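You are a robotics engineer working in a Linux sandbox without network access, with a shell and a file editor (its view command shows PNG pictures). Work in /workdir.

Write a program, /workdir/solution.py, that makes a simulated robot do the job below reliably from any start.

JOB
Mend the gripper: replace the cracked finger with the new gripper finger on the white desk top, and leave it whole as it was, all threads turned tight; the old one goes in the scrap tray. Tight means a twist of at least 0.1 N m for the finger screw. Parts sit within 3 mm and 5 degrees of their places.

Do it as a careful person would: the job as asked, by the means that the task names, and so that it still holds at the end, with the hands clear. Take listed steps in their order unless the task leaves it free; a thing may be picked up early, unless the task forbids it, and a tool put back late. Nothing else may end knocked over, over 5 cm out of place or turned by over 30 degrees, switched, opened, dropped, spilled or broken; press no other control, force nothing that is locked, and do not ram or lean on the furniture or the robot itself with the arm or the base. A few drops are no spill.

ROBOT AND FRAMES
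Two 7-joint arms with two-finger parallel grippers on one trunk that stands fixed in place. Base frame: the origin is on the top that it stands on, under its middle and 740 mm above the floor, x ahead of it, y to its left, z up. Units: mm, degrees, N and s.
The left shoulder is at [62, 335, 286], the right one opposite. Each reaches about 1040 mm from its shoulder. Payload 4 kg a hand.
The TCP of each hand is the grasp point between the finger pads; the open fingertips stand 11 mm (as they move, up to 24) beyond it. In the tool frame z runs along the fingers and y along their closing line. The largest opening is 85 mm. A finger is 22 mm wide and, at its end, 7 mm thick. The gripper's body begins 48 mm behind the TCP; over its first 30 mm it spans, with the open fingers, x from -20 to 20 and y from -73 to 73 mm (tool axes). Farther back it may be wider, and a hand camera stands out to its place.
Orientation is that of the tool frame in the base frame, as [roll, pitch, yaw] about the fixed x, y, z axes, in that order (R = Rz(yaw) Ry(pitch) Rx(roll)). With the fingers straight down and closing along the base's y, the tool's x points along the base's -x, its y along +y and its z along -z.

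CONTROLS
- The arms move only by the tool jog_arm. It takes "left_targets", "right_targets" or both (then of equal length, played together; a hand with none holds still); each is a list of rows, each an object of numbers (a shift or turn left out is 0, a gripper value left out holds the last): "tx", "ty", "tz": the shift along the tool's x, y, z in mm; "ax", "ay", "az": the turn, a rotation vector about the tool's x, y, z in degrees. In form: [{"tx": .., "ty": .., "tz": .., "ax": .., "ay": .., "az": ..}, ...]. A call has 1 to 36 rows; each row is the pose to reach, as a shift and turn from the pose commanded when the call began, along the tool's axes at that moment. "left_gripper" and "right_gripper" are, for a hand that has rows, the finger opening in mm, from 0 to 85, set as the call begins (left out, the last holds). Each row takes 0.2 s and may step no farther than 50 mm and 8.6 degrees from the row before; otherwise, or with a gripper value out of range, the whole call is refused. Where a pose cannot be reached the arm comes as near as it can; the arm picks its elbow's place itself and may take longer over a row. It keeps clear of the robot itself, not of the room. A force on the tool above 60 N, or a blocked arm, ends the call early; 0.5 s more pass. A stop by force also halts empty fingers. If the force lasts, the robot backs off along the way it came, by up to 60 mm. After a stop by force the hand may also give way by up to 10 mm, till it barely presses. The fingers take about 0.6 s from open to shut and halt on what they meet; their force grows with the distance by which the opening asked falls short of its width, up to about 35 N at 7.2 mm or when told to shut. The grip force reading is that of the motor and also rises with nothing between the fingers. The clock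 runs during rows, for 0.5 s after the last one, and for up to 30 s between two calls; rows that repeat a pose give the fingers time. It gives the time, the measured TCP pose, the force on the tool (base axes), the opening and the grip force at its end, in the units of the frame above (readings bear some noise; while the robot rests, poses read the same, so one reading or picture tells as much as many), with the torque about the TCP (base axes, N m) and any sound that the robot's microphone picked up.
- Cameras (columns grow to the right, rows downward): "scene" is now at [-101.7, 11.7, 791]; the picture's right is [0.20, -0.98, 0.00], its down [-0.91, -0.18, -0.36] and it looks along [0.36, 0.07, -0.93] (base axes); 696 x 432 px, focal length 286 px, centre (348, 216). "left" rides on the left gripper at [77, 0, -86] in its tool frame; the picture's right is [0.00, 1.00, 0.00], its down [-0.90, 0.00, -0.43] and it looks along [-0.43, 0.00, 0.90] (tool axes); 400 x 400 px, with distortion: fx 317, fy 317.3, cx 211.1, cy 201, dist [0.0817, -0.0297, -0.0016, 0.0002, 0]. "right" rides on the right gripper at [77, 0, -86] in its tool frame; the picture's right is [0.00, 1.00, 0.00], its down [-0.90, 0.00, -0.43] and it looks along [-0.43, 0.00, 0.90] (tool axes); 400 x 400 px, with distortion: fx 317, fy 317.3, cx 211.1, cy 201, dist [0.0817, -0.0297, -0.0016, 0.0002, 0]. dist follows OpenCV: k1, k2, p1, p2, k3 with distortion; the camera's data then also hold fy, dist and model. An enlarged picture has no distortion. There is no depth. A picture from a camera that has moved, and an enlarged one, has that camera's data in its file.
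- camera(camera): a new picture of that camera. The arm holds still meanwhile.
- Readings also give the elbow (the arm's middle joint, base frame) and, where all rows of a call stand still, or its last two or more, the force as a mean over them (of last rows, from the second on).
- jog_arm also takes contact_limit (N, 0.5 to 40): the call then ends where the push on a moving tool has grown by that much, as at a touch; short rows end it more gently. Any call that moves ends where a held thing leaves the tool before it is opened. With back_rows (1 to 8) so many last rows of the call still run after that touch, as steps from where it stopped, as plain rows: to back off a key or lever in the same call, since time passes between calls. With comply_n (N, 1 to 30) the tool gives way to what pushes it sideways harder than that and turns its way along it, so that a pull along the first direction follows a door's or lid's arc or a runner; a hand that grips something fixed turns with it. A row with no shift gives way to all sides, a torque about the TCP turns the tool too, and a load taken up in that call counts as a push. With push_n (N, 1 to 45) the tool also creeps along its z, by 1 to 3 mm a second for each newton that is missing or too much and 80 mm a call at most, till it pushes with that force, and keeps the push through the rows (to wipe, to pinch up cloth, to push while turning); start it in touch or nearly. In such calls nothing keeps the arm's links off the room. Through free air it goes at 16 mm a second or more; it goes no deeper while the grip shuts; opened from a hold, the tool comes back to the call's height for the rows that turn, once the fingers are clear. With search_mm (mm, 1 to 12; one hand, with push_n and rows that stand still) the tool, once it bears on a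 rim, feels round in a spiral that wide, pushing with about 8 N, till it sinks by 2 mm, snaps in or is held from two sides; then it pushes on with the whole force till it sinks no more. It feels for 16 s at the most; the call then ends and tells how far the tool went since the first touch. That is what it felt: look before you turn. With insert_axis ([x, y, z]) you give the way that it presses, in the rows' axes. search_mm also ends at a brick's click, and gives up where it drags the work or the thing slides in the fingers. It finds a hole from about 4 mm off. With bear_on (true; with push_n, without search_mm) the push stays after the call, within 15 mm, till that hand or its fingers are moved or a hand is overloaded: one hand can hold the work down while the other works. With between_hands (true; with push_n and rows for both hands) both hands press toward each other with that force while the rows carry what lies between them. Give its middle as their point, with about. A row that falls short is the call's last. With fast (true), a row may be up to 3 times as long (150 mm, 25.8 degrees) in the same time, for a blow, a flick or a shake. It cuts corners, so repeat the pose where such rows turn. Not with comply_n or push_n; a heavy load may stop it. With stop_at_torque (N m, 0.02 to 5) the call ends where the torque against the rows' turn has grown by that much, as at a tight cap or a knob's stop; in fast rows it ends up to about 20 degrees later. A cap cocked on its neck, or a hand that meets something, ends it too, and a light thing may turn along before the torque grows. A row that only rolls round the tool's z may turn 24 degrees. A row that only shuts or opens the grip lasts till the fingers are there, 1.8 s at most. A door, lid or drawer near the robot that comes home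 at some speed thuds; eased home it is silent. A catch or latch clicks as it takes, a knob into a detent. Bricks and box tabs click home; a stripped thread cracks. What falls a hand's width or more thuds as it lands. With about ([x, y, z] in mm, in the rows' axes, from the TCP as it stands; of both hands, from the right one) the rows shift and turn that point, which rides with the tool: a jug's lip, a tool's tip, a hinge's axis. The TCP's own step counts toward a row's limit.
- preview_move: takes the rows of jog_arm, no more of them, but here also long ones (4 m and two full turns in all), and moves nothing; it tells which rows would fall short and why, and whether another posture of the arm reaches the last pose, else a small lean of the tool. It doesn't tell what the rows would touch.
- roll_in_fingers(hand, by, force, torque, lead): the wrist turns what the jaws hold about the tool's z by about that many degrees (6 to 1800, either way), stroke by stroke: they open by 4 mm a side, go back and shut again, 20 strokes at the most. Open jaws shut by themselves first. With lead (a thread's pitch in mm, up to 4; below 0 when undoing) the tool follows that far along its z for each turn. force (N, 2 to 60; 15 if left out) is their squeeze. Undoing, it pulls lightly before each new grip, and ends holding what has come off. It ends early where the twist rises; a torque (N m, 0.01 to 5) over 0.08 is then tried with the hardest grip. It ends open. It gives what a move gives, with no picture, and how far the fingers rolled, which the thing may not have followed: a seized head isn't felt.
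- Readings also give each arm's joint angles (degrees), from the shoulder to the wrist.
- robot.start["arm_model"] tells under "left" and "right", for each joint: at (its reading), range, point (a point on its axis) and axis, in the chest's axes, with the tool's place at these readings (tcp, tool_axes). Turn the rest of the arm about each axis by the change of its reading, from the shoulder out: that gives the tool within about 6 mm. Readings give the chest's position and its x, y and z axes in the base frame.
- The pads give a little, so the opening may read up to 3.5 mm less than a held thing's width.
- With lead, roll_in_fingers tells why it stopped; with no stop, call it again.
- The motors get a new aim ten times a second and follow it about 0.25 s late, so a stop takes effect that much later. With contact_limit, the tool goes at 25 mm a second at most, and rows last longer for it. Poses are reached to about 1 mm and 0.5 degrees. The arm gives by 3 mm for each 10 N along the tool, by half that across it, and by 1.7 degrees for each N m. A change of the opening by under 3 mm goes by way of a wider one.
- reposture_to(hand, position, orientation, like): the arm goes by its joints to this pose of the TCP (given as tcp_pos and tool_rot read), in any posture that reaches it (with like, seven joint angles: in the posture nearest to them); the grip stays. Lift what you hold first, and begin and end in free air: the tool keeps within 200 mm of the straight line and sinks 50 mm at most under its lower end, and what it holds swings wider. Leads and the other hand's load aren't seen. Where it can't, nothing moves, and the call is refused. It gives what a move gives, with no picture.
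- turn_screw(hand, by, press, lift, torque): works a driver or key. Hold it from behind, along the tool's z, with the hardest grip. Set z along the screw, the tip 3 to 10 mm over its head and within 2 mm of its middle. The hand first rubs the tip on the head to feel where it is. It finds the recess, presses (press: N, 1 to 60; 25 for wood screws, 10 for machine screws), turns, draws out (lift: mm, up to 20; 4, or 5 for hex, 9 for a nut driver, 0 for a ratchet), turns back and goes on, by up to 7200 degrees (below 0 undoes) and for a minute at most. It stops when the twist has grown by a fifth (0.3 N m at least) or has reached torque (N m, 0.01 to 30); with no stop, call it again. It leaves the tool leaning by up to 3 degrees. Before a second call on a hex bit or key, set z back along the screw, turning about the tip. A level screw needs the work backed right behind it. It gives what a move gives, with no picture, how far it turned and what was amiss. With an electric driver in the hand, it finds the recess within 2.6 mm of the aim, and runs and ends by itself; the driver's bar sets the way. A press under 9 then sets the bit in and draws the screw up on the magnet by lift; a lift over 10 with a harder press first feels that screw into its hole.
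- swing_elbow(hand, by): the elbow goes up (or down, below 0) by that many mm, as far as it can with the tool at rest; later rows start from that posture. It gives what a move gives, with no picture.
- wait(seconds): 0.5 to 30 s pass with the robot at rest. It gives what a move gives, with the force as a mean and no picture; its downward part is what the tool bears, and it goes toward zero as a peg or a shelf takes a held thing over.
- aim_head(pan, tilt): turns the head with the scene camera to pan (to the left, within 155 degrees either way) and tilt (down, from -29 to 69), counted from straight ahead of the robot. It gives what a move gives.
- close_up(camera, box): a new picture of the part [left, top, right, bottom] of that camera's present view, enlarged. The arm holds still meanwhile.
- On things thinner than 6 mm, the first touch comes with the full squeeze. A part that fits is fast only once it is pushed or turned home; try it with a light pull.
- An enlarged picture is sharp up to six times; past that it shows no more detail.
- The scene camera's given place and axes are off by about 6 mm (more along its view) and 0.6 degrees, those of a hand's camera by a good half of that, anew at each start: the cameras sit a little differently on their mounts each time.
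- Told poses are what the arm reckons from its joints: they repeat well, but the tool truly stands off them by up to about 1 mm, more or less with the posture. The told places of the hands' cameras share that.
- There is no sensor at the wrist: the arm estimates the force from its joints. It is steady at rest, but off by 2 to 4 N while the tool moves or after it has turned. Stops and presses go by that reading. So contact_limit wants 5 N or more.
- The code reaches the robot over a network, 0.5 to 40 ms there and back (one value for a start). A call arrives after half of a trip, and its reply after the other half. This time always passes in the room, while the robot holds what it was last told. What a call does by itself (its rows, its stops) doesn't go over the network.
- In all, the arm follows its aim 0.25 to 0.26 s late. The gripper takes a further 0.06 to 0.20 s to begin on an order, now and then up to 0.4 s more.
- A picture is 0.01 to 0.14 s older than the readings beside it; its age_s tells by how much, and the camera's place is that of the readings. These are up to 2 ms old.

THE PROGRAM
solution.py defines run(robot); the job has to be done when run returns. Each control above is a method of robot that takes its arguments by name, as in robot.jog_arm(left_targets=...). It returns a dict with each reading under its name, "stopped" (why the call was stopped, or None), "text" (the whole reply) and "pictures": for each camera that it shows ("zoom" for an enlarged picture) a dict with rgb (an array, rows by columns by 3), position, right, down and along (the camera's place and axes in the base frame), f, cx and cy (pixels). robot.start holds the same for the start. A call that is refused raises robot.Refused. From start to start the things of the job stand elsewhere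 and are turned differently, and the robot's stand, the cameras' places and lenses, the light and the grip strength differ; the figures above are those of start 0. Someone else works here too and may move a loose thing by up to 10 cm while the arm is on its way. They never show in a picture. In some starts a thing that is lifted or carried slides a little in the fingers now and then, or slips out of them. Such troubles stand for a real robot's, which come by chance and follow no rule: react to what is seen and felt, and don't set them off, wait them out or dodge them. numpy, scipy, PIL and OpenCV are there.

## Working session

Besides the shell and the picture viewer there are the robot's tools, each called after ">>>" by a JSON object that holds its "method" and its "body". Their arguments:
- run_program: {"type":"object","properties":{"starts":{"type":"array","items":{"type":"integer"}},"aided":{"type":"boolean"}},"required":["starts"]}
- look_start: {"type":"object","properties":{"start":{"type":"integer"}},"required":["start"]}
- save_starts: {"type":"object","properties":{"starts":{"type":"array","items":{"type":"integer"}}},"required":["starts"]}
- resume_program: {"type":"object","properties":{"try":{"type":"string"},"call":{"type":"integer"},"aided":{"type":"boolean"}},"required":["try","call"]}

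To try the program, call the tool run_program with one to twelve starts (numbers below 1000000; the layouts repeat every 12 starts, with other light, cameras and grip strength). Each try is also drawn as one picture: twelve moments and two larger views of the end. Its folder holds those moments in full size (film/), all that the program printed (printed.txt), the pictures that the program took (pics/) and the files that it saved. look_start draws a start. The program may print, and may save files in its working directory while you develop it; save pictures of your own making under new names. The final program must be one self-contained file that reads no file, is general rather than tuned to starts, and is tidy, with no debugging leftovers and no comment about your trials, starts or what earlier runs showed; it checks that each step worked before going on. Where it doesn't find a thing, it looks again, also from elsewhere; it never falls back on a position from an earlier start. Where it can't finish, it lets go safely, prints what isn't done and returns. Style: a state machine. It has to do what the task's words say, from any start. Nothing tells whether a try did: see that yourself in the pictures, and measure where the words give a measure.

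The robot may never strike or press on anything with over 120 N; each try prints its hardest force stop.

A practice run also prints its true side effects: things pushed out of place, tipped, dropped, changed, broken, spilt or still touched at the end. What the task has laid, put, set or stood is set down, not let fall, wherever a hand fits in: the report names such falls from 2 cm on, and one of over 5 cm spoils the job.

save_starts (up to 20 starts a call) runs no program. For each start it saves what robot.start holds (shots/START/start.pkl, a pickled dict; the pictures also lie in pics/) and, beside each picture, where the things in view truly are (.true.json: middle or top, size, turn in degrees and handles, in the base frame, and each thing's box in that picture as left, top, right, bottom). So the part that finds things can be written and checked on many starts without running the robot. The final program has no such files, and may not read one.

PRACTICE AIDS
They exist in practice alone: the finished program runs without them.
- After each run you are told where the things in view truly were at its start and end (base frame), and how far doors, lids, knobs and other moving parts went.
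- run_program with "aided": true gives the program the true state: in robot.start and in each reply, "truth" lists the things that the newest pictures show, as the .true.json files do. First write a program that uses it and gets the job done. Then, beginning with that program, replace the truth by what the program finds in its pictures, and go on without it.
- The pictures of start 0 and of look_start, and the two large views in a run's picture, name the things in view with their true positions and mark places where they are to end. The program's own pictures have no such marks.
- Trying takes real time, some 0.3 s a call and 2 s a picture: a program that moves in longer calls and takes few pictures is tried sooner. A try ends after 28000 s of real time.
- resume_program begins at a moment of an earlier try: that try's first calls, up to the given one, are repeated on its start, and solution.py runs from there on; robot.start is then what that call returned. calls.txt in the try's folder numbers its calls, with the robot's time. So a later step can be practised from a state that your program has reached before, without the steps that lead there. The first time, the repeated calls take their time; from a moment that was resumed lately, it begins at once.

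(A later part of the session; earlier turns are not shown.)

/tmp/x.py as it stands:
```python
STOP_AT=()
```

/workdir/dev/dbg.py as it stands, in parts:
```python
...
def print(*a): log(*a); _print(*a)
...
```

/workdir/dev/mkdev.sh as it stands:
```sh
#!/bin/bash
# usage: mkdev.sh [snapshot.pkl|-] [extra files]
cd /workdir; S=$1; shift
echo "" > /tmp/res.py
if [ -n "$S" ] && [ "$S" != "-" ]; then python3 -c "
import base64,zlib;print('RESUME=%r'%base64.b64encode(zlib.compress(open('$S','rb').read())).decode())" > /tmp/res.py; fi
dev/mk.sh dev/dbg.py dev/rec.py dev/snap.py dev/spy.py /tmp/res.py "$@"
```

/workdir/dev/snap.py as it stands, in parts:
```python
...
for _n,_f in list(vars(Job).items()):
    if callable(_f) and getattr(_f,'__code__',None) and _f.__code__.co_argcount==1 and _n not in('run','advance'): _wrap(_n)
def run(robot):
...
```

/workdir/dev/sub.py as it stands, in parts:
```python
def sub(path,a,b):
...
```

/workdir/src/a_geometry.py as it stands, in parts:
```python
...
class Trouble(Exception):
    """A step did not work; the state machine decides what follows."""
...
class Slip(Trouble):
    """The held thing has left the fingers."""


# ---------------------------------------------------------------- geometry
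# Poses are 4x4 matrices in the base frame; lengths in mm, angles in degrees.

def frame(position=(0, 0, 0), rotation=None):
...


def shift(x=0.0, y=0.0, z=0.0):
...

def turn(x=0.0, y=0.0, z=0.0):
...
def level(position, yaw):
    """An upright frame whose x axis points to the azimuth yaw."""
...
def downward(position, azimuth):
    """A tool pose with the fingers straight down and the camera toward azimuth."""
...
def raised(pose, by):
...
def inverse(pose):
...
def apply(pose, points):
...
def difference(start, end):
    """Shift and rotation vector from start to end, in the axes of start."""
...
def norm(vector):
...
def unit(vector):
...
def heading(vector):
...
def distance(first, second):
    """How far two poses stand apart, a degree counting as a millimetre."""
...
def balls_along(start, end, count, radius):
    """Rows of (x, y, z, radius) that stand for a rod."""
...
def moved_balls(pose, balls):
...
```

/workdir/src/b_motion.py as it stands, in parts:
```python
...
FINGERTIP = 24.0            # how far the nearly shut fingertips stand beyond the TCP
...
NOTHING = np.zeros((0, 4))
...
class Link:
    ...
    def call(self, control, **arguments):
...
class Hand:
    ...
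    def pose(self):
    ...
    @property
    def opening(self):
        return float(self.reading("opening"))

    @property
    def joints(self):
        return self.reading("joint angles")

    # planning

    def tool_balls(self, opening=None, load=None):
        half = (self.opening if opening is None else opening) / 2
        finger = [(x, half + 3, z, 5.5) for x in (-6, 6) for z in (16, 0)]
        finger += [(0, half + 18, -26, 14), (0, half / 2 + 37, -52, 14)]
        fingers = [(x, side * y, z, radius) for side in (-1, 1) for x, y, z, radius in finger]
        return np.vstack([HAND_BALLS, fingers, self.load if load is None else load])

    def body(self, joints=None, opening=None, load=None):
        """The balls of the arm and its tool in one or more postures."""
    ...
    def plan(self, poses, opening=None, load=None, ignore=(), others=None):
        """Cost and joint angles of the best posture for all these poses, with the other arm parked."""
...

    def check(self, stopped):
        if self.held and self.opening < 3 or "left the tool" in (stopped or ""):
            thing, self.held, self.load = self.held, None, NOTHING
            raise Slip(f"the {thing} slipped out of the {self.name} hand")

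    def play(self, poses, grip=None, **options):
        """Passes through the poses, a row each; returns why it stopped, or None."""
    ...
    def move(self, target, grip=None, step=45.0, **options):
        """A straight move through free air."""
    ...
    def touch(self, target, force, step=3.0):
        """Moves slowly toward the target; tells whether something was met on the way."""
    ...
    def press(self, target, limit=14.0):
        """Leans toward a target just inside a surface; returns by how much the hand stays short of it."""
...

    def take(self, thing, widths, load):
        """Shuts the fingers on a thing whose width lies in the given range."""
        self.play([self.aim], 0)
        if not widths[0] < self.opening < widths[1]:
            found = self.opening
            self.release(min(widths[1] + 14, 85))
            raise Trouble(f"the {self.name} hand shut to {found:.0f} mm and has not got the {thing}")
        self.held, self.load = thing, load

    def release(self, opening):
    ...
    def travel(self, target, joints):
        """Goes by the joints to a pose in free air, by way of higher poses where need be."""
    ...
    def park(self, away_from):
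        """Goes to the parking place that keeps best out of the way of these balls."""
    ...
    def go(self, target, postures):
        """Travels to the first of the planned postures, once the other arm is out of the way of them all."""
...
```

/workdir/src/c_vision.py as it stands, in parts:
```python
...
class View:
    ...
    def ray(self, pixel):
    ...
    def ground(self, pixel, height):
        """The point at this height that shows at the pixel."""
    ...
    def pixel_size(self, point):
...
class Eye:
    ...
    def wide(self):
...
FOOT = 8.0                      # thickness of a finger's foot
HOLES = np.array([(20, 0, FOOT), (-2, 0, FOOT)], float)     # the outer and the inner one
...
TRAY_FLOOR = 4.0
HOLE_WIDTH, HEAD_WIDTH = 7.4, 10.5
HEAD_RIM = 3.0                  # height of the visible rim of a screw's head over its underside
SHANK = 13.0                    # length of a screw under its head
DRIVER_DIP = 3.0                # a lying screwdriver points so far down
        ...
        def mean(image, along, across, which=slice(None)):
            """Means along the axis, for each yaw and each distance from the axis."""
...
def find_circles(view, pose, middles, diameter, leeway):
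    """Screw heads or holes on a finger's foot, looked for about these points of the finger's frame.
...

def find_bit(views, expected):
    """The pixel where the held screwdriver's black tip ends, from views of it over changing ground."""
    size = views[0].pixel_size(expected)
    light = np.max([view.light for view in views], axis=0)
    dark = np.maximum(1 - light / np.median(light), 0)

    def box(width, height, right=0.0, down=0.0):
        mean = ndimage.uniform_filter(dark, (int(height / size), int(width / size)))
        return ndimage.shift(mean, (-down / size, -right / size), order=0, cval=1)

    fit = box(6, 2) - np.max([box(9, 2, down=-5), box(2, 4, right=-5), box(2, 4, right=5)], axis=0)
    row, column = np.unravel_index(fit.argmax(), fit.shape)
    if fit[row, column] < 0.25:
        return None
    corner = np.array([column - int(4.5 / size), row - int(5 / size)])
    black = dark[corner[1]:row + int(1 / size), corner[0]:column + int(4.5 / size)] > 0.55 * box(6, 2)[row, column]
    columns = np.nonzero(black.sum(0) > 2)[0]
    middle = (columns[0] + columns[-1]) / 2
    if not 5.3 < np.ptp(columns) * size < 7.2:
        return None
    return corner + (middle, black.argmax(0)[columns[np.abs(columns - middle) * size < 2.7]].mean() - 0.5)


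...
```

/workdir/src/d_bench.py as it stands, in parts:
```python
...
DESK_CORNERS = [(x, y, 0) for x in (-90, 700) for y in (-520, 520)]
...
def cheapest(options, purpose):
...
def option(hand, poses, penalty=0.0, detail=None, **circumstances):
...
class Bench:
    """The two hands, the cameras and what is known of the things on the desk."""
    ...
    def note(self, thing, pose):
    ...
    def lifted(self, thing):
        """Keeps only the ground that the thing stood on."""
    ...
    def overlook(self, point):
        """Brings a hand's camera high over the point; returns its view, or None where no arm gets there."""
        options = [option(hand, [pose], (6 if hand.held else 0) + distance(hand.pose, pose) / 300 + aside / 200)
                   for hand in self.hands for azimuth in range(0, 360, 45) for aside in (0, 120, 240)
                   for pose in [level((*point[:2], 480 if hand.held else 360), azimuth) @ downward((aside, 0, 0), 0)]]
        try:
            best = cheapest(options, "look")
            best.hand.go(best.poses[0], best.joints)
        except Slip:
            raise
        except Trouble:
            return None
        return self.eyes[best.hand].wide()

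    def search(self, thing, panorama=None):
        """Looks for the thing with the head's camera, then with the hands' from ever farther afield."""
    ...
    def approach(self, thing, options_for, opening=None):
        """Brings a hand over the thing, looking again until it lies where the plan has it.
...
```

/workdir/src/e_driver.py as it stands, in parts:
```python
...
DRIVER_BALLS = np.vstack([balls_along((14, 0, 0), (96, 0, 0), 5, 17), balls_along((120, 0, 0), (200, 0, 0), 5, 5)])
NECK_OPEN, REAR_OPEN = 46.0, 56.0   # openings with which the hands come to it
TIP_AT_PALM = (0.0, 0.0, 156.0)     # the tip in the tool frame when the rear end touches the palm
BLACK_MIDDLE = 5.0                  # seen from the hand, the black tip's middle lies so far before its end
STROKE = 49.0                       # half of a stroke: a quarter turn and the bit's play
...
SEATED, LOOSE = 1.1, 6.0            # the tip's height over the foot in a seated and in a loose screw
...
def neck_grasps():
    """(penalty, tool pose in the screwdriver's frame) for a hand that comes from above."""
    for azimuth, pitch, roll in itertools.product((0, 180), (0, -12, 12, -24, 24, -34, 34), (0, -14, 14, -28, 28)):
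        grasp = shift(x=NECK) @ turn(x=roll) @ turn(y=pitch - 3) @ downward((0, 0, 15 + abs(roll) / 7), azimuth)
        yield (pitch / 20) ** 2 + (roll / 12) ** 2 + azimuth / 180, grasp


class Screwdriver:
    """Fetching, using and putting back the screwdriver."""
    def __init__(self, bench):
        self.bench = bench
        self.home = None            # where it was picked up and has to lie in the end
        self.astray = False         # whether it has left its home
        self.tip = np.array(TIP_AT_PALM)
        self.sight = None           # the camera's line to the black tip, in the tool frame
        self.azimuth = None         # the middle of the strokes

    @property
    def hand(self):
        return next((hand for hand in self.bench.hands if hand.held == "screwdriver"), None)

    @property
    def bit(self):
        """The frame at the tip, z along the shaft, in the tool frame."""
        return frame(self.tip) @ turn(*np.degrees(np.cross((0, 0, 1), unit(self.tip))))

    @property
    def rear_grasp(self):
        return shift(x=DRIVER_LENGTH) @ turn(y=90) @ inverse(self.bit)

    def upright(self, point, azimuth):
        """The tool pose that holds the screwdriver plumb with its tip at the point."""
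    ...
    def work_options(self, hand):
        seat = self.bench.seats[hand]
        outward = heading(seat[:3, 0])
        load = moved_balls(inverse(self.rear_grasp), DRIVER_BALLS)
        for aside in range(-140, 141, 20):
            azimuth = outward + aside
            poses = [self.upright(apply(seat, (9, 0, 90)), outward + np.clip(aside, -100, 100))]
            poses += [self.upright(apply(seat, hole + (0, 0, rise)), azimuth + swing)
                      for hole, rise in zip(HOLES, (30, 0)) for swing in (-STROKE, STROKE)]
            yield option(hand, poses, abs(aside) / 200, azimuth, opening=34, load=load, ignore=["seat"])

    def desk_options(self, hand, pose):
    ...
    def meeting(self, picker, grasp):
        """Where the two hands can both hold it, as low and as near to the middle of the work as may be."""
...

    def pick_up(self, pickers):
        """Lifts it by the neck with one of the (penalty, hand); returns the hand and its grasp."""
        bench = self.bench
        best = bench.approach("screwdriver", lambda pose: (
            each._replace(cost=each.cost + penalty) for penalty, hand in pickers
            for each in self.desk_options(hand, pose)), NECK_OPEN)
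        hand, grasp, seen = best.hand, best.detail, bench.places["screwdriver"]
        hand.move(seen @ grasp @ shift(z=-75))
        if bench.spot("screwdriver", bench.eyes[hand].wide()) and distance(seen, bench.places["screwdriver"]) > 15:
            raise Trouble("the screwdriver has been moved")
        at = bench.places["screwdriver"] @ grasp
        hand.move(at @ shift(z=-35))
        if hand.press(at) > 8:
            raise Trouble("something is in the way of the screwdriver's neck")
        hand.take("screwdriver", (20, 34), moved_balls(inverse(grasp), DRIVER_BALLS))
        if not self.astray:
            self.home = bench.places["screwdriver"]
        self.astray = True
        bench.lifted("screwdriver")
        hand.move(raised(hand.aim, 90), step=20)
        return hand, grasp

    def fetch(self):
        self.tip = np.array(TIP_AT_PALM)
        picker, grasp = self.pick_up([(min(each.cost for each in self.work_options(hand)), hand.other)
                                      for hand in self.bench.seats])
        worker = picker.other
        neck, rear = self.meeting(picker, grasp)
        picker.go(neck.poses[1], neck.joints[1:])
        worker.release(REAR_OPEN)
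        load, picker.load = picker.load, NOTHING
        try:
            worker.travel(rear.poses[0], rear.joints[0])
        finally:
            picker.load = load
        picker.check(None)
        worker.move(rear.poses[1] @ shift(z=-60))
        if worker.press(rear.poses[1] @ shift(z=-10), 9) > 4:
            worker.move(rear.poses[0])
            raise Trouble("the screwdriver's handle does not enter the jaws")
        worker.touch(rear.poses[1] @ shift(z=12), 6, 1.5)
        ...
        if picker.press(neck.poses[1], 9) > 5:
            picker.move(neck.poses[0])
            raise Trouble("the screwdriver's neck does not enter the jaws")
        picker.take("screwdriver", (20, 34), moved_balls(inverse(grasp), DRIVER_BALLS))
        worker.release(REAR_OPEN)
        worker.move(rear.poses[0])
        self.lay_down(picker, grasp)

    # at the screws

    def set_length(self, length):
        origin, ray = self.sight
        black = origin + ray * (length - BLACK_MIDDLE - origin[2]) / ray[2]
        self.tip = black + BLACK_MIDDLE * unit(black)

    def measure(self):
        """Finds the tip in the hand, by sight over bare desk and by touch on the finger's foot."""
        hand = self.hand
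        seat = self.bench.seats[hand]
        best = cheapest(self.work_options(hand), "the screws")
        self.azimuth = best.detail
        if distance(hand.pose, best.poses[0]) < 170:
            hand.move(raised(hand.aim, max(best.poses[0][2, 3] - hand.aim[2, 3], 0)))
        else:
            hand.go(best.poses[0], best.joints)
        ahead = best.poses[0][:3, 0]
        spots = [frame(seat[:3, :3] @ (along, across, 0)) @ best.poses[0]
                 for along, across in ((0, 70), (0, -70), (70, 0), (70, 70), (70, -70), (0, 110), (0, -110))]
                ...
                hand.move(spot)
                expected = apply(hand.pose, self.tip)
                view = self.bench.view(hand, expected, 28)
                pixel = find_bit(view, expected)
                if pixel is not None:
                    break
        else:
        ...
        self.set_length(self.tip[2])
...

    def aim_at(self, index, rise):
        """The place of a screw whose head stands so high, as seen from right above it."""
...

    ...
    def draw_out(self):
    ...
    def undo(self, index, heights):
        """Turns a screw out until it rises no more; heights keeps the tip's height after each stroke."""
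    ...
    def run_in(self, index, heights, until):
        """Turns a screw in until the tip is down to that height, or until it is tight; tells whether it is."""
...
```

```bash
cd /workdir && python3 - <<'EOF'
exec(open('dev/sub.py').read())
sub('a_geometry.py','''    """The held thing has left the fingers."""
''','''    """The held thing has left the fingers."""

    def __init__(self, thing, hand):
        super().__init__(f"the {thing} slipped out of the {hand.name} hand")
        self.thing, self.hand = thing, hand
''')
sub('b_motion.py','''    def check(self, stopped):
        if self.held and self.opening < 3 or "left the tool" in (stopped or ""):
            thing, self.held, self.load = self.held, None, NOTHING
            raise Slip(f"the {thing} slipped out of the {self.name} hand")
''','''    def check(self, stopped):
        for hand in (self, self.other):
            if hand.held and (hand.opening < 3 or hand is self and "left the tool" in (stopped or "")):
                thing, hand.held, hand.load = hand.held, None, NOTHING
                raise Slip(thing, hand)
''')
sub('b_motion.py','''    def take(self, thing''','''    def feel(self, target):
        """Moves slowly toward the target until the hand bears on something; tells whether it does."""
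        ahead = frame(2.5 * unit(target[:3, 3] - self.aim[:3, 3]))
        while self.touch(target, 6, 2.0):
            if self.press(ahead @ self.pose) > 1.4:
                return True
            if (target[:3, 3] - self.aim[:3, 3]) @ ahead[:3, 3] <= 0:
                break
        return False

    def take(self, thing''')
s=open('src/e_driver.py').read()
s=s.replace('BLACK_MIDDLE = 5.0                  # seen from the hand, the black tip\'s middle lies so far before its end','BLACK_END = 0.8                     # seen from the hand, the tip seems to end so much too early').replace('BLACK_MIDDLE','BLACK_END').replace('turn(y=pitch - 3)','turn(y=pitch - DRIVER_DIP)')
a=s.index('    def pick_up'); b=s.index('    # at the screws')
s=s[:a]+'''    def pick_up(self, pickers):
        """Lifts it by the neck with one of the (penalty, hand)."""
        bench = self.bench
        best = bench.approach("screwdriver", lambda pose: (
            each._replace(cost=each.cost + penalty) for penalty, hand in pickers
            for each in self.desk_options(hand, pose)), NECK_OPEN)
        hand, grasp, seen = best.hand, best.detail, bench.places["screwdriver"]
        hand.move(seen @ grasp @ shift(z=-75))
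        if bench.spot("screwdriver", bench.eyes[hand].wide()) and distance(seen, bench.places["screwdriver"]) > 15:
            raise Trouble("the screwdriver has been moved")
        at = bench.places["screwdriver"] @ grasp
        hand.move(at @ shift(z=-35))
        if hand.press(at) > 8:
            raise Trouble("something is in the way of the screwdriver's neck")
        self.take_neck(hand, grasp)
        if not self.astray:
            self.home = bench.places["screwdriver"]
        self.astray = True
        bench.lifted("screwdriver")
        hand.move(raised(hand.aim, 90), step=20)

    def take_neck(self, hand, grasp):
        hand.take("screwdriver", (20, 34), moved_balls(inverse(grasp), DRIVER_BALLS))
        self.neck_grasp = grasp

    def pass_on(self):
        """From the hand at its neck to the other one, which takes it from behind."""
        picker, worker = self.hand, self.hand.other
        self.tip = np.array(TIP_AT_PALM)
        neck, rear = self.meeting(picker, self.neck_grasp)
        picker.go(neck.poses[1], neck.joints[1:])
        worker.release(REAR_OPEN)
        worker.travel(rear.poses[0], rear.joints[0])
        worker.move(rear.poses[1] @ shift(z=-60))
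        if worker.press(rear.poses[1] @ shift(z=-10), 9) > 4:
            worker.move(rear.poses[0])
            raise Trouble("the screwdriver's handle does not enter the jaws")
        worker.touch(rear.poses[1] @ shift(z=12), 6, 1.5)
        worker.take("screwdriver", (26, 38), moved_balls(inverse(self.rear_grasp), DRIVER_BALLS))
        self.neck_grasp = None
        picker.release(NECK_OPEN)
        picker.move(neck.poses[0])

    def pass_back(self):
        worker, picker = self.hand, self.hand.other
        grasp = cheapest(self.desk_options(picker, self.home), "the screwdriver's place").detail
        neck, rear = self.meeting(picker, grasp)
        worker.go(rear.poses[1], rear.joints[1:])
        picker.release(NECK_OPEN)
        picker.travel(neck.poses[0], neck.joints[0])
        picker.move(neck.poses[1] @ shift(z=-40))
        if picker.press(neck.poses[1], 9) > 5:
            picker.move(neck.poses[0])
            raise Trouble("the screwdriver's neck does not enter the jaws")
        self.take_neck(picker, grasp)
        worker.release(REAR_OPEN)
        worker.move(rear.poses[0])

    def lay_down(self):
        hand, at = self.hand, self.home @ self.neck_grasp
        best = cheapest([option(hand, [raised(at, 90), at], load=NOTHING, ignore=["screwdriver"])], "the screwdriver's place")
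        hand.go(best.poses[0], best.joints)
        hand.move(raised(at, 15), step=25)
        hand.press(raised(at, -3), 9)
        hand.release(NECK_OPEN)
        self.astray = False
        self.bench.note("screwdriver", self.home)
        hand.move(at @ shift(z=-110))

'''+s[b:]
s=s.replace('''        self.tip = np.array(TIP_AT_PALM)
        self.sight''','''        self.neck_grasp = None      # how it is held by the neck, if it is
        self.tip = np.array(TIP_AT_PALM)
        self.sight''')
a=s.index('    def measure'); b=s.index('    def aim_at')
s=s[:a]+'''    def sight_tip(self, hover):
        """Looks at the tip over changing ground until two views agree."""
        hand, views, last = self.hand, [], None
        seat, expected = self.bench.seats[hand], self.tip
        for along, across in ((70, 0), (70, 70), (0, 70), (70, -70), (0, -70), (0, 0), (0, 110), (0, -110)):
            spot = frame(seat[:3, :3] @ (along, across, 0)) @ hover.poses[0]
            if hand.plan([hand.aim, spot])[0] < hover.cost + 3:
                hand.move(spot)
                views.append(self.bench.view(hand, apply(hand.pose, expected), 28))
                pixel = find_bit(views, apply(views[0].told @ inverse(self.bench.eyes[hand].mount), expected))
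                if pixel is not None and last is not None and norm(pixel - last) < 2:
                    return apply(inverse(hand.pose), views[-1].pose[:3, 3]), views[-1].ray(pixel) @ hand.pose[:3, :3]
                last = pixel
        raise Trouble("the screwdriver's tip cannot be made out")

    def measure(self):
        """Finds the tip in the hand, by sight and by a touch on the finger's foot."""
        hand = self.hand
        best = cheapest(self.work_options(hand), "the screws")
        self.azimuth = best.detail
        hand.go(best.poses[0], best.joints)
        self.sight = self.sight_tip(best)
        self.set_length(self.tip[2])
        foot = apply(self.bench.seats[hand], (9, 7, FOOT))
        hand.move(self.upright(foot + (0, 0, 82), self.azimuth))
        hand.move(self.upright(foot + (0, 0, 14), self.azimuth))
        touched = hand.feel(self.upright(foot - (0, 0, 12), self.azimuth))
        length = self.tip[2] + apply(hand.pose, self.tip)[2] - foot[2]
        self.draw_out()
        if not touched or abs(length - TIP_AT_PALM[2]) > 14:
            raise Trouble("the screwdriver's tip did not meet the foot")
        self.set_length(length)

'''+s[b:]
open('src/e_driver.py','w').write(s)
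sub('c_vision.py','''def find_bit(views, expected):
    """The pixel where the held screwdriver's black tip ends, from views of it over changing ground."""
    size = views[0].pixel_size(expected)
''','''def find_bit(views, size):
    """The pixel where the held screwdriver's black tip ends, from views of it over changing ground.

    size is the width of a pixel at the tip."""
''')
sub('e_driver.py','''                views.append(self.bench.view(hand, apply(hand.pose, expected), 28))
                pixel = find_bit(views, apply(views[0].told @ inverse(self.bench.eyes[hand].mount), expected))
''','''                expected = apply(hand.pose, self.tip)
                views.append(self.bench.view(hand, expected, 28))
                pixel = find_bit(views, views[-1].pixel_size(expected))
''')
sub('e_driver.py','''        seat, expected = self.bench.seats[hand], self.tip
''','''        seat = self.bench.seats[hand]
''')
EOF
cat > src/f_job.py <<'EOF'

# ---------------------------------------------------------------- the job

FINGER_BALLS = np.vstack([balls_along((-22, 0, 4), (22, 0, 4), 3, 14), [[-22, 0, 28, 15]]])
FINGER_OPEN, SCREW_OPEN = 44.0, 24.0        # openings with which a hand comes to these
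SCREW_BALLS = np.array([[0, 0, 32, 6.0]])
PINCH = 3.0                 # the pads' middle stands so far from a screw's, away from the upright
STANDING = SHANK - FOOT     # a loose screw's head stands so high over the foot
TRIES = 5


def finger_grasp(azimuth):
    """The tool pose, in a finger's frame, that takes its upright by the sides."""
    return downward((-24, 0, 75), azimuth)


def pinch(index, azimuth):
    """The tool pose, in a finger's frame, that takes a loose screw by its head."""
    return downward(HOLES[index] + (PINCH, 0, FINGERTIP + 2), azimuth)


class Job:
    """The state machine. Each state does one step, checks it and returns the name of the next state."""

    def __init__(self, robot):
        self.bench = Bench(robot)
        self.driver = Screwdriver(self.bench)
        self.state = "rise"
        self.pending = None         # the state that waits for the screwdriver to be fetched or put back
        self.grasp = None           # how the finger or screw in hand is held
        self.place = None           # where the old finger is to stand in the tray
        self.heights = [SEATED, SEATED]     # of the screwdriver's tip over the foot, in each screw
        self.undone, self.moved, self.tight = set(), set(), set()

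    def run(self):
        while self.state != "done":
            try:
                self.state = getattr(self, self.state)()
            except Trouble as trouble:
                print(f"{self.state}: {trouble}")
                raise

    def holder(self, thing):
        return next(hand for hand in self.bench.hands if hand.held == thing)

    def detour(self, state):
        """Turns to the screwdriver, to come back to the present state afterwards."""
        self.pending = self.state
        return state

    # getting to know the bench

    def rise(self):
        hands = self.bench.hands
        for hand in hands:
            hand.move(raised(hand.aim, max(0, hand.home[2, 3] - hand.aim[2, 3])))
        for hand in sorted(hands, key=lambda hand: -abs(hand.pose[1, 3])):
            hand.travel(hand.home, hand.plan([hand.home])[1][0])
        return "survey"

    def survey(self):
        bench = self.bench
        bench.link.call("aim_head", pan=0, tilt=69)
        panorama = bench.head.panorama(DESK_CORNERS)
        for eye in bench.eyes.values():
            eye.wide()
        for thing in ("seat", "tray", "new finger", "screwdriver"):
            if thing not in bench.places:
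                bench.search(thing, panorama)
        return "calibrate"

    def calibrate(self):
        bench = self.bench
        for hand in sorted(bench.hands, key=lambda hand: norm(bench.places["screwdriver"][:3, 3] - hand.arm.shoulder)):
            if hand not in bench.seats:
                bench.calibrate(hand)
        if not bench.seats:
            raise Trouble("no hand reaches the cracked finger")
        return "undo_screws"

    # the screwdriver

    def pick_driver(self):
        self.driver.pick_up([(min(each.cost for each in self.driver.work_options(hand)), hand.other)
                             for hand in self.bench.seats])
        return "pass_driver"

    def pass_driver(self):
        self.driver.pass_on()
        return self.pending

    def pass_driver_back(self):
        self.driver.pass_back()
        return "lay_driver"

    def lay_driver(self):
        self.driver.lay_down()
        return self.pending

    # the old finger

    def undo_screws(self):
        if not self.driver.hand:
            return self.detour("pick_driver")
        self.driver.measure()
        for index in sorted({0, 1} - self.undone):
            self.driver.undo(index, self.heights)
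            self.undone.add(index)
        return "take_old_finger"

    def take_finger(self, thing, hand, pose, grasp):
        hand.move(raised(pose @ grasp, 25))
        hand.move(pose @ grasp, step=12)
        hand.take(thing, (19, 27), moved_balls(inverse(grasp), FINGER_BALLS))
        self.grasp = grasp

    def set_down(self, hand, at):
        """Lowers the held finger until it bears, and lets it go; returns how far above its aim it stood."""
        hand.move(raised(at, 14), step=25)
        short = hand.press(raised(at, -2), 10) - 2
        hand.move(raised(hand.pose, -0.5))
        hand.release(FINGER_OPEN)
        hand.move(raised(at, 60))
        return short

    def take_old_finger(self):
        bench = self.bench

        def options(tray):
            for hand, seat in bench.seats.items():
                for azimuth, swing in itertools.product((0, 180), range(-180, 180, 30)):
                    grasp = finger_grasp(azimuth)
                    place = level((*tray[:2, 3], TRAY_FLOOR), heading(seat[:3, 0]) + swing)
                    poses = [raised(place @ grasp, 130), place @ grasp, place @ pinch(0, azimuth),
                             raised(seat @ grasp, 80), seat @ grasp, seat @ pinch(0, azimuth)]
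                    yield option(hand, poses, hand.busy + abs(swing) / 120 + azimuth / 180, (grasp, place),
                                 opening=FINGER_OPEN, load=NOTHING, ignore=["seat", "tray"])

        best = bench.approach("tray", options, FINGER_OPEN)
        if best.hand.held:
            return self.detour("pass_driver_back")
        hand, (grasp, place) = best.hand, best.detail
        self.place = level((*bench.places["tray"][:2, 3], TRAY_FLOOR), heading(place[:3, 0]))
        hand.go(best.poses[3], np.roll(best.joints, 3, 0))
        at = bench.seats[hand] @ grasp
        self.take_finger("old finger", hand, bench.seats[hand], grasp)
        if hand.press(raised(at, 14), 12) > 4:
            hand.move(at, step=3)
            hand.release(FINGER_OPEN)
            hand.move(raised(at, 80))
            self.undone.clear()
            raise Trouble("a screw still holds the cracked finger")
        hand.move(raised(at, 80), step=20)
        return "scrap_old_finger"

    def scrap_old_finger(self):
        hand, at = self.holder("old finger"), self.place @ self.grasp
        best = cheapest([option(hand, [raised(at, 110), at], load=NOTHING, ignore=["tray"])], "the tray")
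        hand.go(best.poses[0], best.joints)
        print("short", self.set_down(hand, at))
        self.bench.note("old finger", self.place)
        return "take_new_finger"

    # the new finger

    def sight_foot(self, hand, pose, rise, width, leeway):
        """Looks at a finger's two holes or screws from above; returns their places and how clear they are."""
        middles = HOLES + (0, 0, rise)
        options = [option(hand, [above], distance(hand.pose, above) / 100)
                   for azimuth in (-100, -50, 0, 50, 100) for above in [pose @ downward((9, 0, 112), azimuth)]]
        best = cheapest(options, "look at the finger")
        hand.go(best.poses[0], best.joints)
        view = self.bench.view(hand, apply(pose, middles.mean(0)), 24 + leeway)
        return find_circles(view, pose, middles, width, leeway)

    def take_new_finger(self):
        bench = self.bench

        def options(finger):
            for hand, seat in bench.seats.items():
                for azimuth in (0, 180):
                    grasp = finger_grasp(azimuth)
                    here = option(hand, [raised(finger @ grasp, 130), finger @ grasp], opening=FINGER_OPEN,
                                  load=NOTHING, ignore=["new finger"])
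                    yield here._replace(cost=here.cost + self.at_seat(hand, grasp).cost + hand.busy + azimuth / 360, detail=grasp)

        best = bench.approach("new finger", options, FINGER_OPEN)
        if best.hand.held:
            return self.detour("pass_driver_back")
        hand, grasp, seen = best.hand, best.detail, bench.places["new finger"]
        hand.move(raised(seen @ grasp, 50))
        if not bench.spot("new finger", bench.view(hand, apply(seen, (0, 0, 30)), 60)) or distance(seen, bench.places["new finger"]) > 12:
            raise Trouble("the new finger has been moved")
        self.take_finger("new finger", hand, bench.places["new finger"], grasp)
        bench.lifted("new finger")
        hand.move(raised(hand.aim, 100), step=20)
        return "fit_new_finger"

    def at_seat(self, hand, grasp):
        """The way of the hand to the seat, from above."""
        at = self.bench.seats[hand] @ grasp
        return option(hand, [raised(at, 150 - grasp[2, 3]), at], opening=FINGER_OPEN, load=NOTHING, ignore=["seat"])

    def fit_new_finger(self):
        hand = self.holder("new finger")
        there = cheapest([self.at_seat(hand, self.grasp)], "the seat")
        hand.go(there.poses[0], there.joints)
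        print("short", self.set_down(hand, there.poses[1]))
        self.fitter = hand
        return "align_new_finger"

    def align_new_finger(self):
        hand, grasp = self.fitter, self.grasp
        seat = self.bench.seats[hand]
        for _ in range(6):
            holes, clearness = self.sight_foot(hand, seat, 0, HOLE_WIDTH, 5)
            print("holes", apply(inverse(seat), holes) - HOLES, clearness)
            if clearness.min() < 0.2:
                raise Trouble("the new finger's holes are not to be seen")
            if norm(holes - apply(seat, HOLES)).max() < 0.6:
                return "take_screw"
            finger = level(holes.mean(0), heading(holes[0] - holes[1])) @ frame(-HOLES.mean(0))
            hand.travel(raised(finger @ grasp, 40), self.at_seat(hand, grasp).joints[0])
            self.take_finger("new finger", hand, finger, grasp)
            held = inverse(finger) @ hand.pose
            hand.move(raised(seat @ held, 2))
            hand.press(raised(seat @ held, -1.5), 10)
            hand.release(FINGER_OPEN)
            hand.move(raised(hand.aim, 40))
        raise Trouble("the new finger does not come to lie over the threads")

    # the screws

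    def take_screw(self):
        bench = self.bench
        index = min({0, 1} - self.moved)

        def options(finger):
            for hand in bench.seats:
                for azimuth in (0, 180):
                    grasp = pinch(index, azimuth)
                    here = option(hand, [raised(finger @ grasp, 150), finger @ grasp], opening=SCREW_OPEN, load=NOTHING,
                                  ignore=["old finger", "tray"])
                    yield here._replace(cost=here.cost + self.at_seat(hand, grasp).cost + hand.busy + azimuth / 90, detail=grasp)

        best = bench.approach("old finger", options, SCREW_OPEN)
        if best.hand.held:
            return self.detour("pass_driver_back")
        hand, grasp, finger = best.hand, best.detail, bench.places["old finger"]
        heads, clearness = self.sight_foot(hand, finger, STANDING + HEAD_RIM, HEAD_WIDTH, 4)
        print("heads", apply(inverse(finger), heads) - HOLES, clearness)
        if clearness[index] < 0.25:
            raise Trouble("a screw is missing from the old finger")
        offset = heads[index] - apply(finger, HOLES[index] + (0, 0, STANDING + HEAD_RIM))
        at = frame(offset) @ finger @ grasp
        hand.travel(raised(at, 80), best.joints[0])
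        hand.move(raised(at, 16))
        hand.move(at, step=6)
        hand.take("screw", (6, 13), SCREW_BALLS)
        self.grasp = grasp @ shift(x=difference(at, hand.pose)[0][0])
        hand.move(raised(hand.aim, 16), step=8)
        hand.move(raised(at, 100), step=25)
        return "set_screw"

    def set_screw(self):
        hand, index = self.holder("screw"), min({0, 1} - self.moved)
        there = cheapest([self.at_seat(hand, self.grasp)], "the seat")
        hand.go(there.poses[0], there.joints)
        at = there.poses[1]
        hand.move(raised(at, 14), step=25)
        for across, along in ((0, 0), (0, 0.9), (0, -0.9), (0.8, 0), (-0.8, 0), (0, 1.8), (0, -1.8), (0, 2.7), (0, -2.7)):
            aim = at @ shift(along, across)
            hand.move(raised(aim, FOOT + 2.5))
            short = hand.press(raised(aim, FOOT - 3), 9)
            print("try", along, across, short)
            if short < 1.4:
                break
        else:
            raise Trouble("the screw does not find its hole")
        print("in", hand.press(raised(aim, -2), 9) - 2)
        hand.move(hand.pose)
        hand.release(SCREW_OPEN)
        hand.move(raised(aim, 90))
        self.moved.add(index)
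        self.heights[index] = LOOSE
        return "tighten_screws" if len(self.moved) == 2 else "take_screw"

    def tighten_screws(self):
        if not self.driver.hand:
            return self.detour("pick_driver")
        self.driver.measure()
        for index, until in ((1, LOOSE - 2), (0, -np.inf), (1, -np.inf)):
            if index not in self.tight and self.heights[index] > until and self.driver.run_in(index, self.heights, until):
                self.tight.add(index)
        return "inspect"

    def inspect(self):
        if self.driver.hand:
            return self.detour("pass_driver_back")
        for hand in self.bench.hands:
            hand.park(hand.other.body())
        return "done"


def run(robot):
    Job(robot).run()
EOF
python3 - <<'EOF'
exec(open('/workdir/dev/sub.py').read())
sub('b_motion.py','''    # planning
''','''    @property
    def busy(self):
        """What it costs to free this hand for other work."""
        return 5.0 if self.held else 0.0

    # planning
''')
sub('d_bench.py','(6 if hand.held else 0) + distance','hand.busy + distance')
sub('/workdir/dev/snap.py',"not in('run','advance')","not in('run',)")
EOF
dev/mkdev.sh - /tmp/x.py
```

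```text
(no output)
```

>>> {"method": "run_program", "body": {"starts": [37,39,43,47], "aided": true}}

```text
start 37: the program ran to its end; ended at 289 s after 117 calls; force stops 0; side effects: gr driver is still touched; picture: runs/038_start37/film.png
truly, at the start (base frame, mm): gripper finger middle [44.0, 112.0, 35.0], turned -66.0 degrees; gripper finger middle [190.0, 29.0, 109.0], turned 90.0 degrees; cracked finger middle [190.0, -69.0, 109.0], turned -90.0 degrees; scrap tray top [213.0, 232.0, 4.0], turned -92.0 degrees; leaflet middle [464.0, -40.0, 133.0], turned -83.0 degrees; cross screwdriver middle [209.0, -229.0, 15.0], turned -33.0 degrees; tape measure middle [760.0, 440.0, 33.0], turned 115.0 degrees; safety goggles middle [530.0, -460.0, 37.0], turned -105.0 degrees
truly, at the end (base frame, mm): gripper finger middle [44.0, 112.0, 35.0], turned -66.0 degrees; gripper finger middle [190.0, 29.0, 109.0], turned 90.0 degrees; finger screw middle [190.0, 27.0, 77.0], turned -90.0 degrees; finger screw middle [190.0, 49.0, 77.0], turned -90.0 degrees; finger screw middle [190.0, -67.0, 77.0], turned -90.0 degrees; finger screw middle [190.0, -89.0, 82.0], turned -50.0 degrees; cracked finger middle [190.0, -69.0, 109.0], turned -90.0 degrees; scrap tray top [213.0, 232.0, 4.0], turned -92.0 degrees; cross screwdriver middle [187.0, -93.0, 220.0], turned -146.0 degrees; screw holder middle [91.0, -64.0, 7.0], turned -70.0 degrees; leaflet middle [464.0, -40.0, 133.0], turned -83.0 degrees; scrap tray middle [213.0, 232.0, 14.0], turned -92.0 degrees
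== rise call 0 t 0 cpu 0
== survey call 5 t 20 cpu 1
== calibrate call 13 t 21 cpu 1
CAL right [189.  -69.2  74. ] yaw -90.0 tilt 0 [-0.56 -1.95  5.43  0.03 -0.23 -0.09]
CAL left [190.3 -68.2  74. ] yaw -90.3 tilt 0 [ 0.83  3.88  3.98  0.13 -0.19 -0.06]
== undo_screws call 39 t 80 cpu 4
== pick_driver call 39 t 80 cpu 4
== pass_driver call 49 t 101 cpu 5
== undo_screws call 60 t 129 cpu 5
TIP [  0.66   1.2  155.89] azimuth -9.99364045157921
AIM 0 [ 0.27 -0.33  0.  ]
undo_screws: the screw does not come up
Traceback (most recent call last):
  File "solution.py", line 1575, in run
    try: job.run()
         ~~~~~~~^^
  File "solution.py", line 1240, in run
    self.state = getattr(self, self.state)()
                 ~~~~~~~~~~~~~~~~~~~~~~~~~^^
  File "solution.py", line 1565, in g
    return f(self)
  File "solution.py", line 1309, in undo_screws
    self.driver.undo(index, self.heights)
    ~~~~~~~~~~~~~~~~^^^^^^^^^^^^^^^^^^^^^
  File "solution.py", line 1186, in undo
    raise Trouble("the screw does not come up")
<run_path>.Trouble: the screw does not come up

end call 117 t 288.6

start 39: the program ran to its end; ended at 99 s after 55 calls; force stops 0; side effects: gr driver is still touched; picture: runs/038_start39/film.png
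truly, at the start (base frame, mm): gripper finger middle [309.0, -158.0, 35.0], turned -145.0 degrees; gripper finger middle [190.0, -171.0, 109.0], turned 90.0 degrees; cracked finger middle [190.0, -269.0, 109.0], turned -90.0 degrees; scrap tray top [211.0, 25.0, 4.0], turned 62.0 degrees; safety goggles middle [530.0, -660.0, 37.0], turned -105.0 degrees; leaflet middle [512.0, -175.0, 133.0], turned -81.0 degrees
truly, at the end (base frame, mm): gripper finger middle [309.0, -158.0, 35.0], turned -145.0 degrees; gripper finger middle [190.0, -171.0, 109.0], turned 90.0 degrees; finger screw middle [190.0, -267.0, 77.0], turned -90.0 degrees; finger screw middle [190.0, -289.0, 77.0], turned -90.0 degrees; cracked finger middle [190.0, -269.0, 109.0], turned -90.0 degrees; scrap tray top [211.0, 25.0, 4.0], turned 62.0 degrees; cross screwdriver middle [192.0, -281.0, 267.0], turned -48.0 degrees; screw holder middle [76.0, -143.0, 7.0], turned -81.0 degrees; leaflet middle [512.0, -175.0, 133.0], turned -81.0 degrees; scrap tray middle [211.0, 25.0, 14.0], turned 62.0 degrees
== rise call 0 t 0 cpu 0
== survey call 4 t 17 cpu 1
== calibrate call 14 t 19 cpu 1
CAL right None [0. 0. 0. 0. 0. 0.]
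CAL left [ 190.2 -268.4   74. ] yaw -89.9 tilt 0 [-1.91  0.83 -4.44 -0.23 -0.48 -0.14]
== undo_screws call 27 t 43 cpu 2
== pick_driver call 27 t 43 cpu 2
== pass_driver call 37 t 62 cpu 3
== undo_screws call 48 t 87 cpu 3
undo_screws: the screwdriver's tip cannot be made out
Traceback (most recent call last):
  File "solution.py", line 1575, in run
    try: job.run()
         ~~~~~~~^^
  File "solution.py", line 1240, in run
    self.state = getattr(self, self.state)()
                 ~~~~~~~~~~~~~~~~~~~~~~~~~^^
  File "solution.py", line 1565, in g
    return f(self)
  File "solution.py", line 1307, in undo_screws
    self.driver.measure()
    ~~~~~~~~~~~~~~~~~~~^^
  File "solution.py", line 1583, in g
    r=f(self,*a,**k)
  File "solution.py", line 1129, in measure
    self.sight = self.sight_tip(best)
                 ~~~~~~~~~~~~~~^^^^^^
  File "solution.py", line 1121, in sight_tip
    raise Trouble("the screwdriver's tip cannot be made out")
<run_path>.Trouble: the screwdriver's tip cannot be made out

end call 55 t 99.2

start 43: the program ran to its end; ended at 426 s after 159 calls; force stops 0; side effects: gr driver is still touched; picture: runs/038_start43/film.png
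truly, at the start (base frame, mm): gripper finger middle [83.0, 78.0, 35.0], turned -1.0 degrees; gripper finger middle [140.0, -21.0, 109.0], turned 90.0 degrees; cracked finger middle [140.0, -119.0, 109.0], turned -90.0 degrees; scrap tray top [208.0, 186.0, 4.0], turned -101.0 degrees; leaflet middle [442.0, -60.0, 133.0], turned -80.0 degrees; scrap tray middle [208.0, 186.0, 14.0], turned -101.0 degrees; safety goggles middle [480.0, -510.0, 37.0], turned -105.0 degrees; tape measure middle [710.0, 390.0, 33.0], turned 115.0 degrees; cross screwdriver middle [91.0, -221.0, 15.0], turned 4.0 degrees
truly, at the end (base frame, mm): gripper finger middle [83.0, 78.0, 35.0], turned -1.0 degrees; gripper finger middle [140.0, -21.0, 109.0], turned 90.0 degrees; finger screw middle [140.0, -23.0, 77.0], turned -90.0 degrees; finger screw middle [140.0, -1.0, 77.0], turned -90.0 degrees; finger screw middle [140.0, -117.0, 82.0], turned -116.0 degrees; finger screw middle [140.0, -139.0, 82.0], turned -27.0 degrees; cracked finger middle [140.0, -119.0, 109.0], turned -90.0 degrees; scrap tray top [208.0, 186.0, 4.0], turned -101.0 degrees; cross screwdriver middle [138.0, -121.0, 219.0], turned -129.0 degrees; screw holder middle [12.0, -115.0, 7.0], turned -110.0 degrees; leaflet middle [442.0, -60.0, 133.0], turned -80.0 degrees; scrap tray middle [208.0, 186.0, 14.0], turned -101.0 degrees
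== rise call 0 t 0 cpu 1
== survey call 4 t 19 cpu 1
== calibrate call 12 t 20 cpu 1
CAL right [ 139.8 -119.4   74. ] yaw -89.8 tilt 0 [ 1.6  -2.53 -7.65 -0.08 -0.03 -0.16]
CAL left [ 140.6 -119.1   74. ] yaw -90.0 tilt 0 [ 0.28 -4.95 -3.65  0.03  0.    0.14]
== undo_screws call 37 t 78 cpu 4
== pick_driver call 37 t 78 cpu 4
== pass_driver call 47 t 99 cpu 5
== undo_screws call 57 t 128 cpu 5
TIP [  1.42   0.84 155.89] azimuth 10.179463582517599
AIM 0 [ 0.08 -0.22  0.  ]
AIM 1 [0.46 0.03 0.  ]
== take_old_finger call 159 t 426 cpu 6
take_old_finger: no arm can reach to the tray
Traceback (most recent call last):
  File "solution.py", line 1575, in run
    try: job.run()
         ~~~~~~~^^
  File "solution.py", line 1240, in run
    self.state = getattr(self, self.state)()
                 ~~~~~~~~~~~~~~~~~~~~~~~~~^^
  File "solution.py", line 1565, in g
    return f(self)
  File "solution.py", line 1341, in take_old_finger
    best = bench.approach("tray", options, FINGER_OPEN)
  File "solution.py", line 886, in approach
    best = cheapest(options_for(planned), f"the {thing}")
  File "solution.py", line 786, in cheapest
    raise Trouble(f"no arm can reach to {purpose}")
<run_path>.Trouble: no arm can reach to the tray

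end call 159 t 426.4

start 47: the program ran to its end; ended at 339 s after 137 calls; force stops 0; side effects: gr driver is still touched; picture: runs/038_start47/film.png
truly, at the start (base frame, mm): gripper finger middle [222.0, -95.0, 35.0], turned -131.0 degrees; gripper finger middle [110.0, -29.0, 109.0], turned -90.0 degrees; cracked finger middle [110.0, 69.0, 109.0], turned 90.0 degrees; scrap tray top [53.0, -170.0, 4.0], turned 95.0 degrees; screw holder middle [244.0, 67.0, 7.0], turned 103.0 degrees; cross screwdriver middle [226.0, 225.0, 15.0], turned 161.0 degrees
truly, at the end (base frame, mm): gripper finger middle [222.0, -95.0, 35.0], turned -131.0 degrees; gripper finger middle [110.0, -29.0, 109.0], turned -90.0 degrees; finger screw middle [110.0, -27.0, 77.0], turned 90.0 degrees; finger screw middle [110.0, -49.0, 77.0], turned 90.0 degrees; finger screw middle [110.0, 67.0, 79.0], turned 51.0 degrees; finger screw middle [110.0, 89.0, 82.0], turned 138.0 degrees; cracked finger middle [110.0, 69.0, 109.0], turned 90.0 degrees; scrap tray top [53.0, -170.0, 4.0], turned 95.0 degrees; cross screwdriver middle [109.0, 64.0, 218.0], turned -145.0 degrees; screw holder middle [244.0, 67.0, 7.0], turned 103.0 degrees; leaflet middle [-179.0, 32.0, 133.0], turned 90.0 degrees; scrap tray middle [53.0, -170.0, 14.0], turned 95.0 degrees
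== rise call 0 t 0 cpu 1
== survey call 5 t 20 cpu 1
== calibrate call 13 t 21 cpu 1
CAL left [110.5  69.1  74. ] yaw 90.1 tilt 0 [ 2.36 -2.62 -0.11 -0.02 -0.14 -0.19]
CAL right [109.4  69.4  74. ] yaw 89.9 tilt 0 [ 1.5   1.23  0.45 -0.29 -0.01 -0.07]
== undo_screws call 38 t 85 cpu 4
== pick_driver call 38 t 85 cpu 4
== pass_driver call 48 t 99 cpu 5
== undo_screws call 59 t 121 cpu 5
TIP [  2.05   0.73 155.59] azimuth -9.923857001539872
AIM 0 [ 0.36 -0.92  0.  ]
AIM 1 [ 0.42 -1.21  0.  ]
undo_screws: the screw does not come up
Traceback (most recent call last):
  File "solution.py", line 1575, in run
    try: job.run()
         ~~~~~~~^^
  File "solution.py", line 1240, in run
    self.state = getattr(self, self.state)()
                 ~~~~~~~~~~~~~~~~~~~~~~~~~^^
  File "solution.py", line 1565, in g
    return f(self)
  File "solution.py", line 1309, in undo_screws
    self.driver.undo(index, self.heights)
    ~~~~~~~~~~~~~~~~^^^^^^^^^^^^^^^^^^^^^
  File "solution.py", line 1186, in undo
    raise Trouble("the screw does not come up")
<run_path>.Trouble: the screw does not come up

end call 137 t 338.8
```

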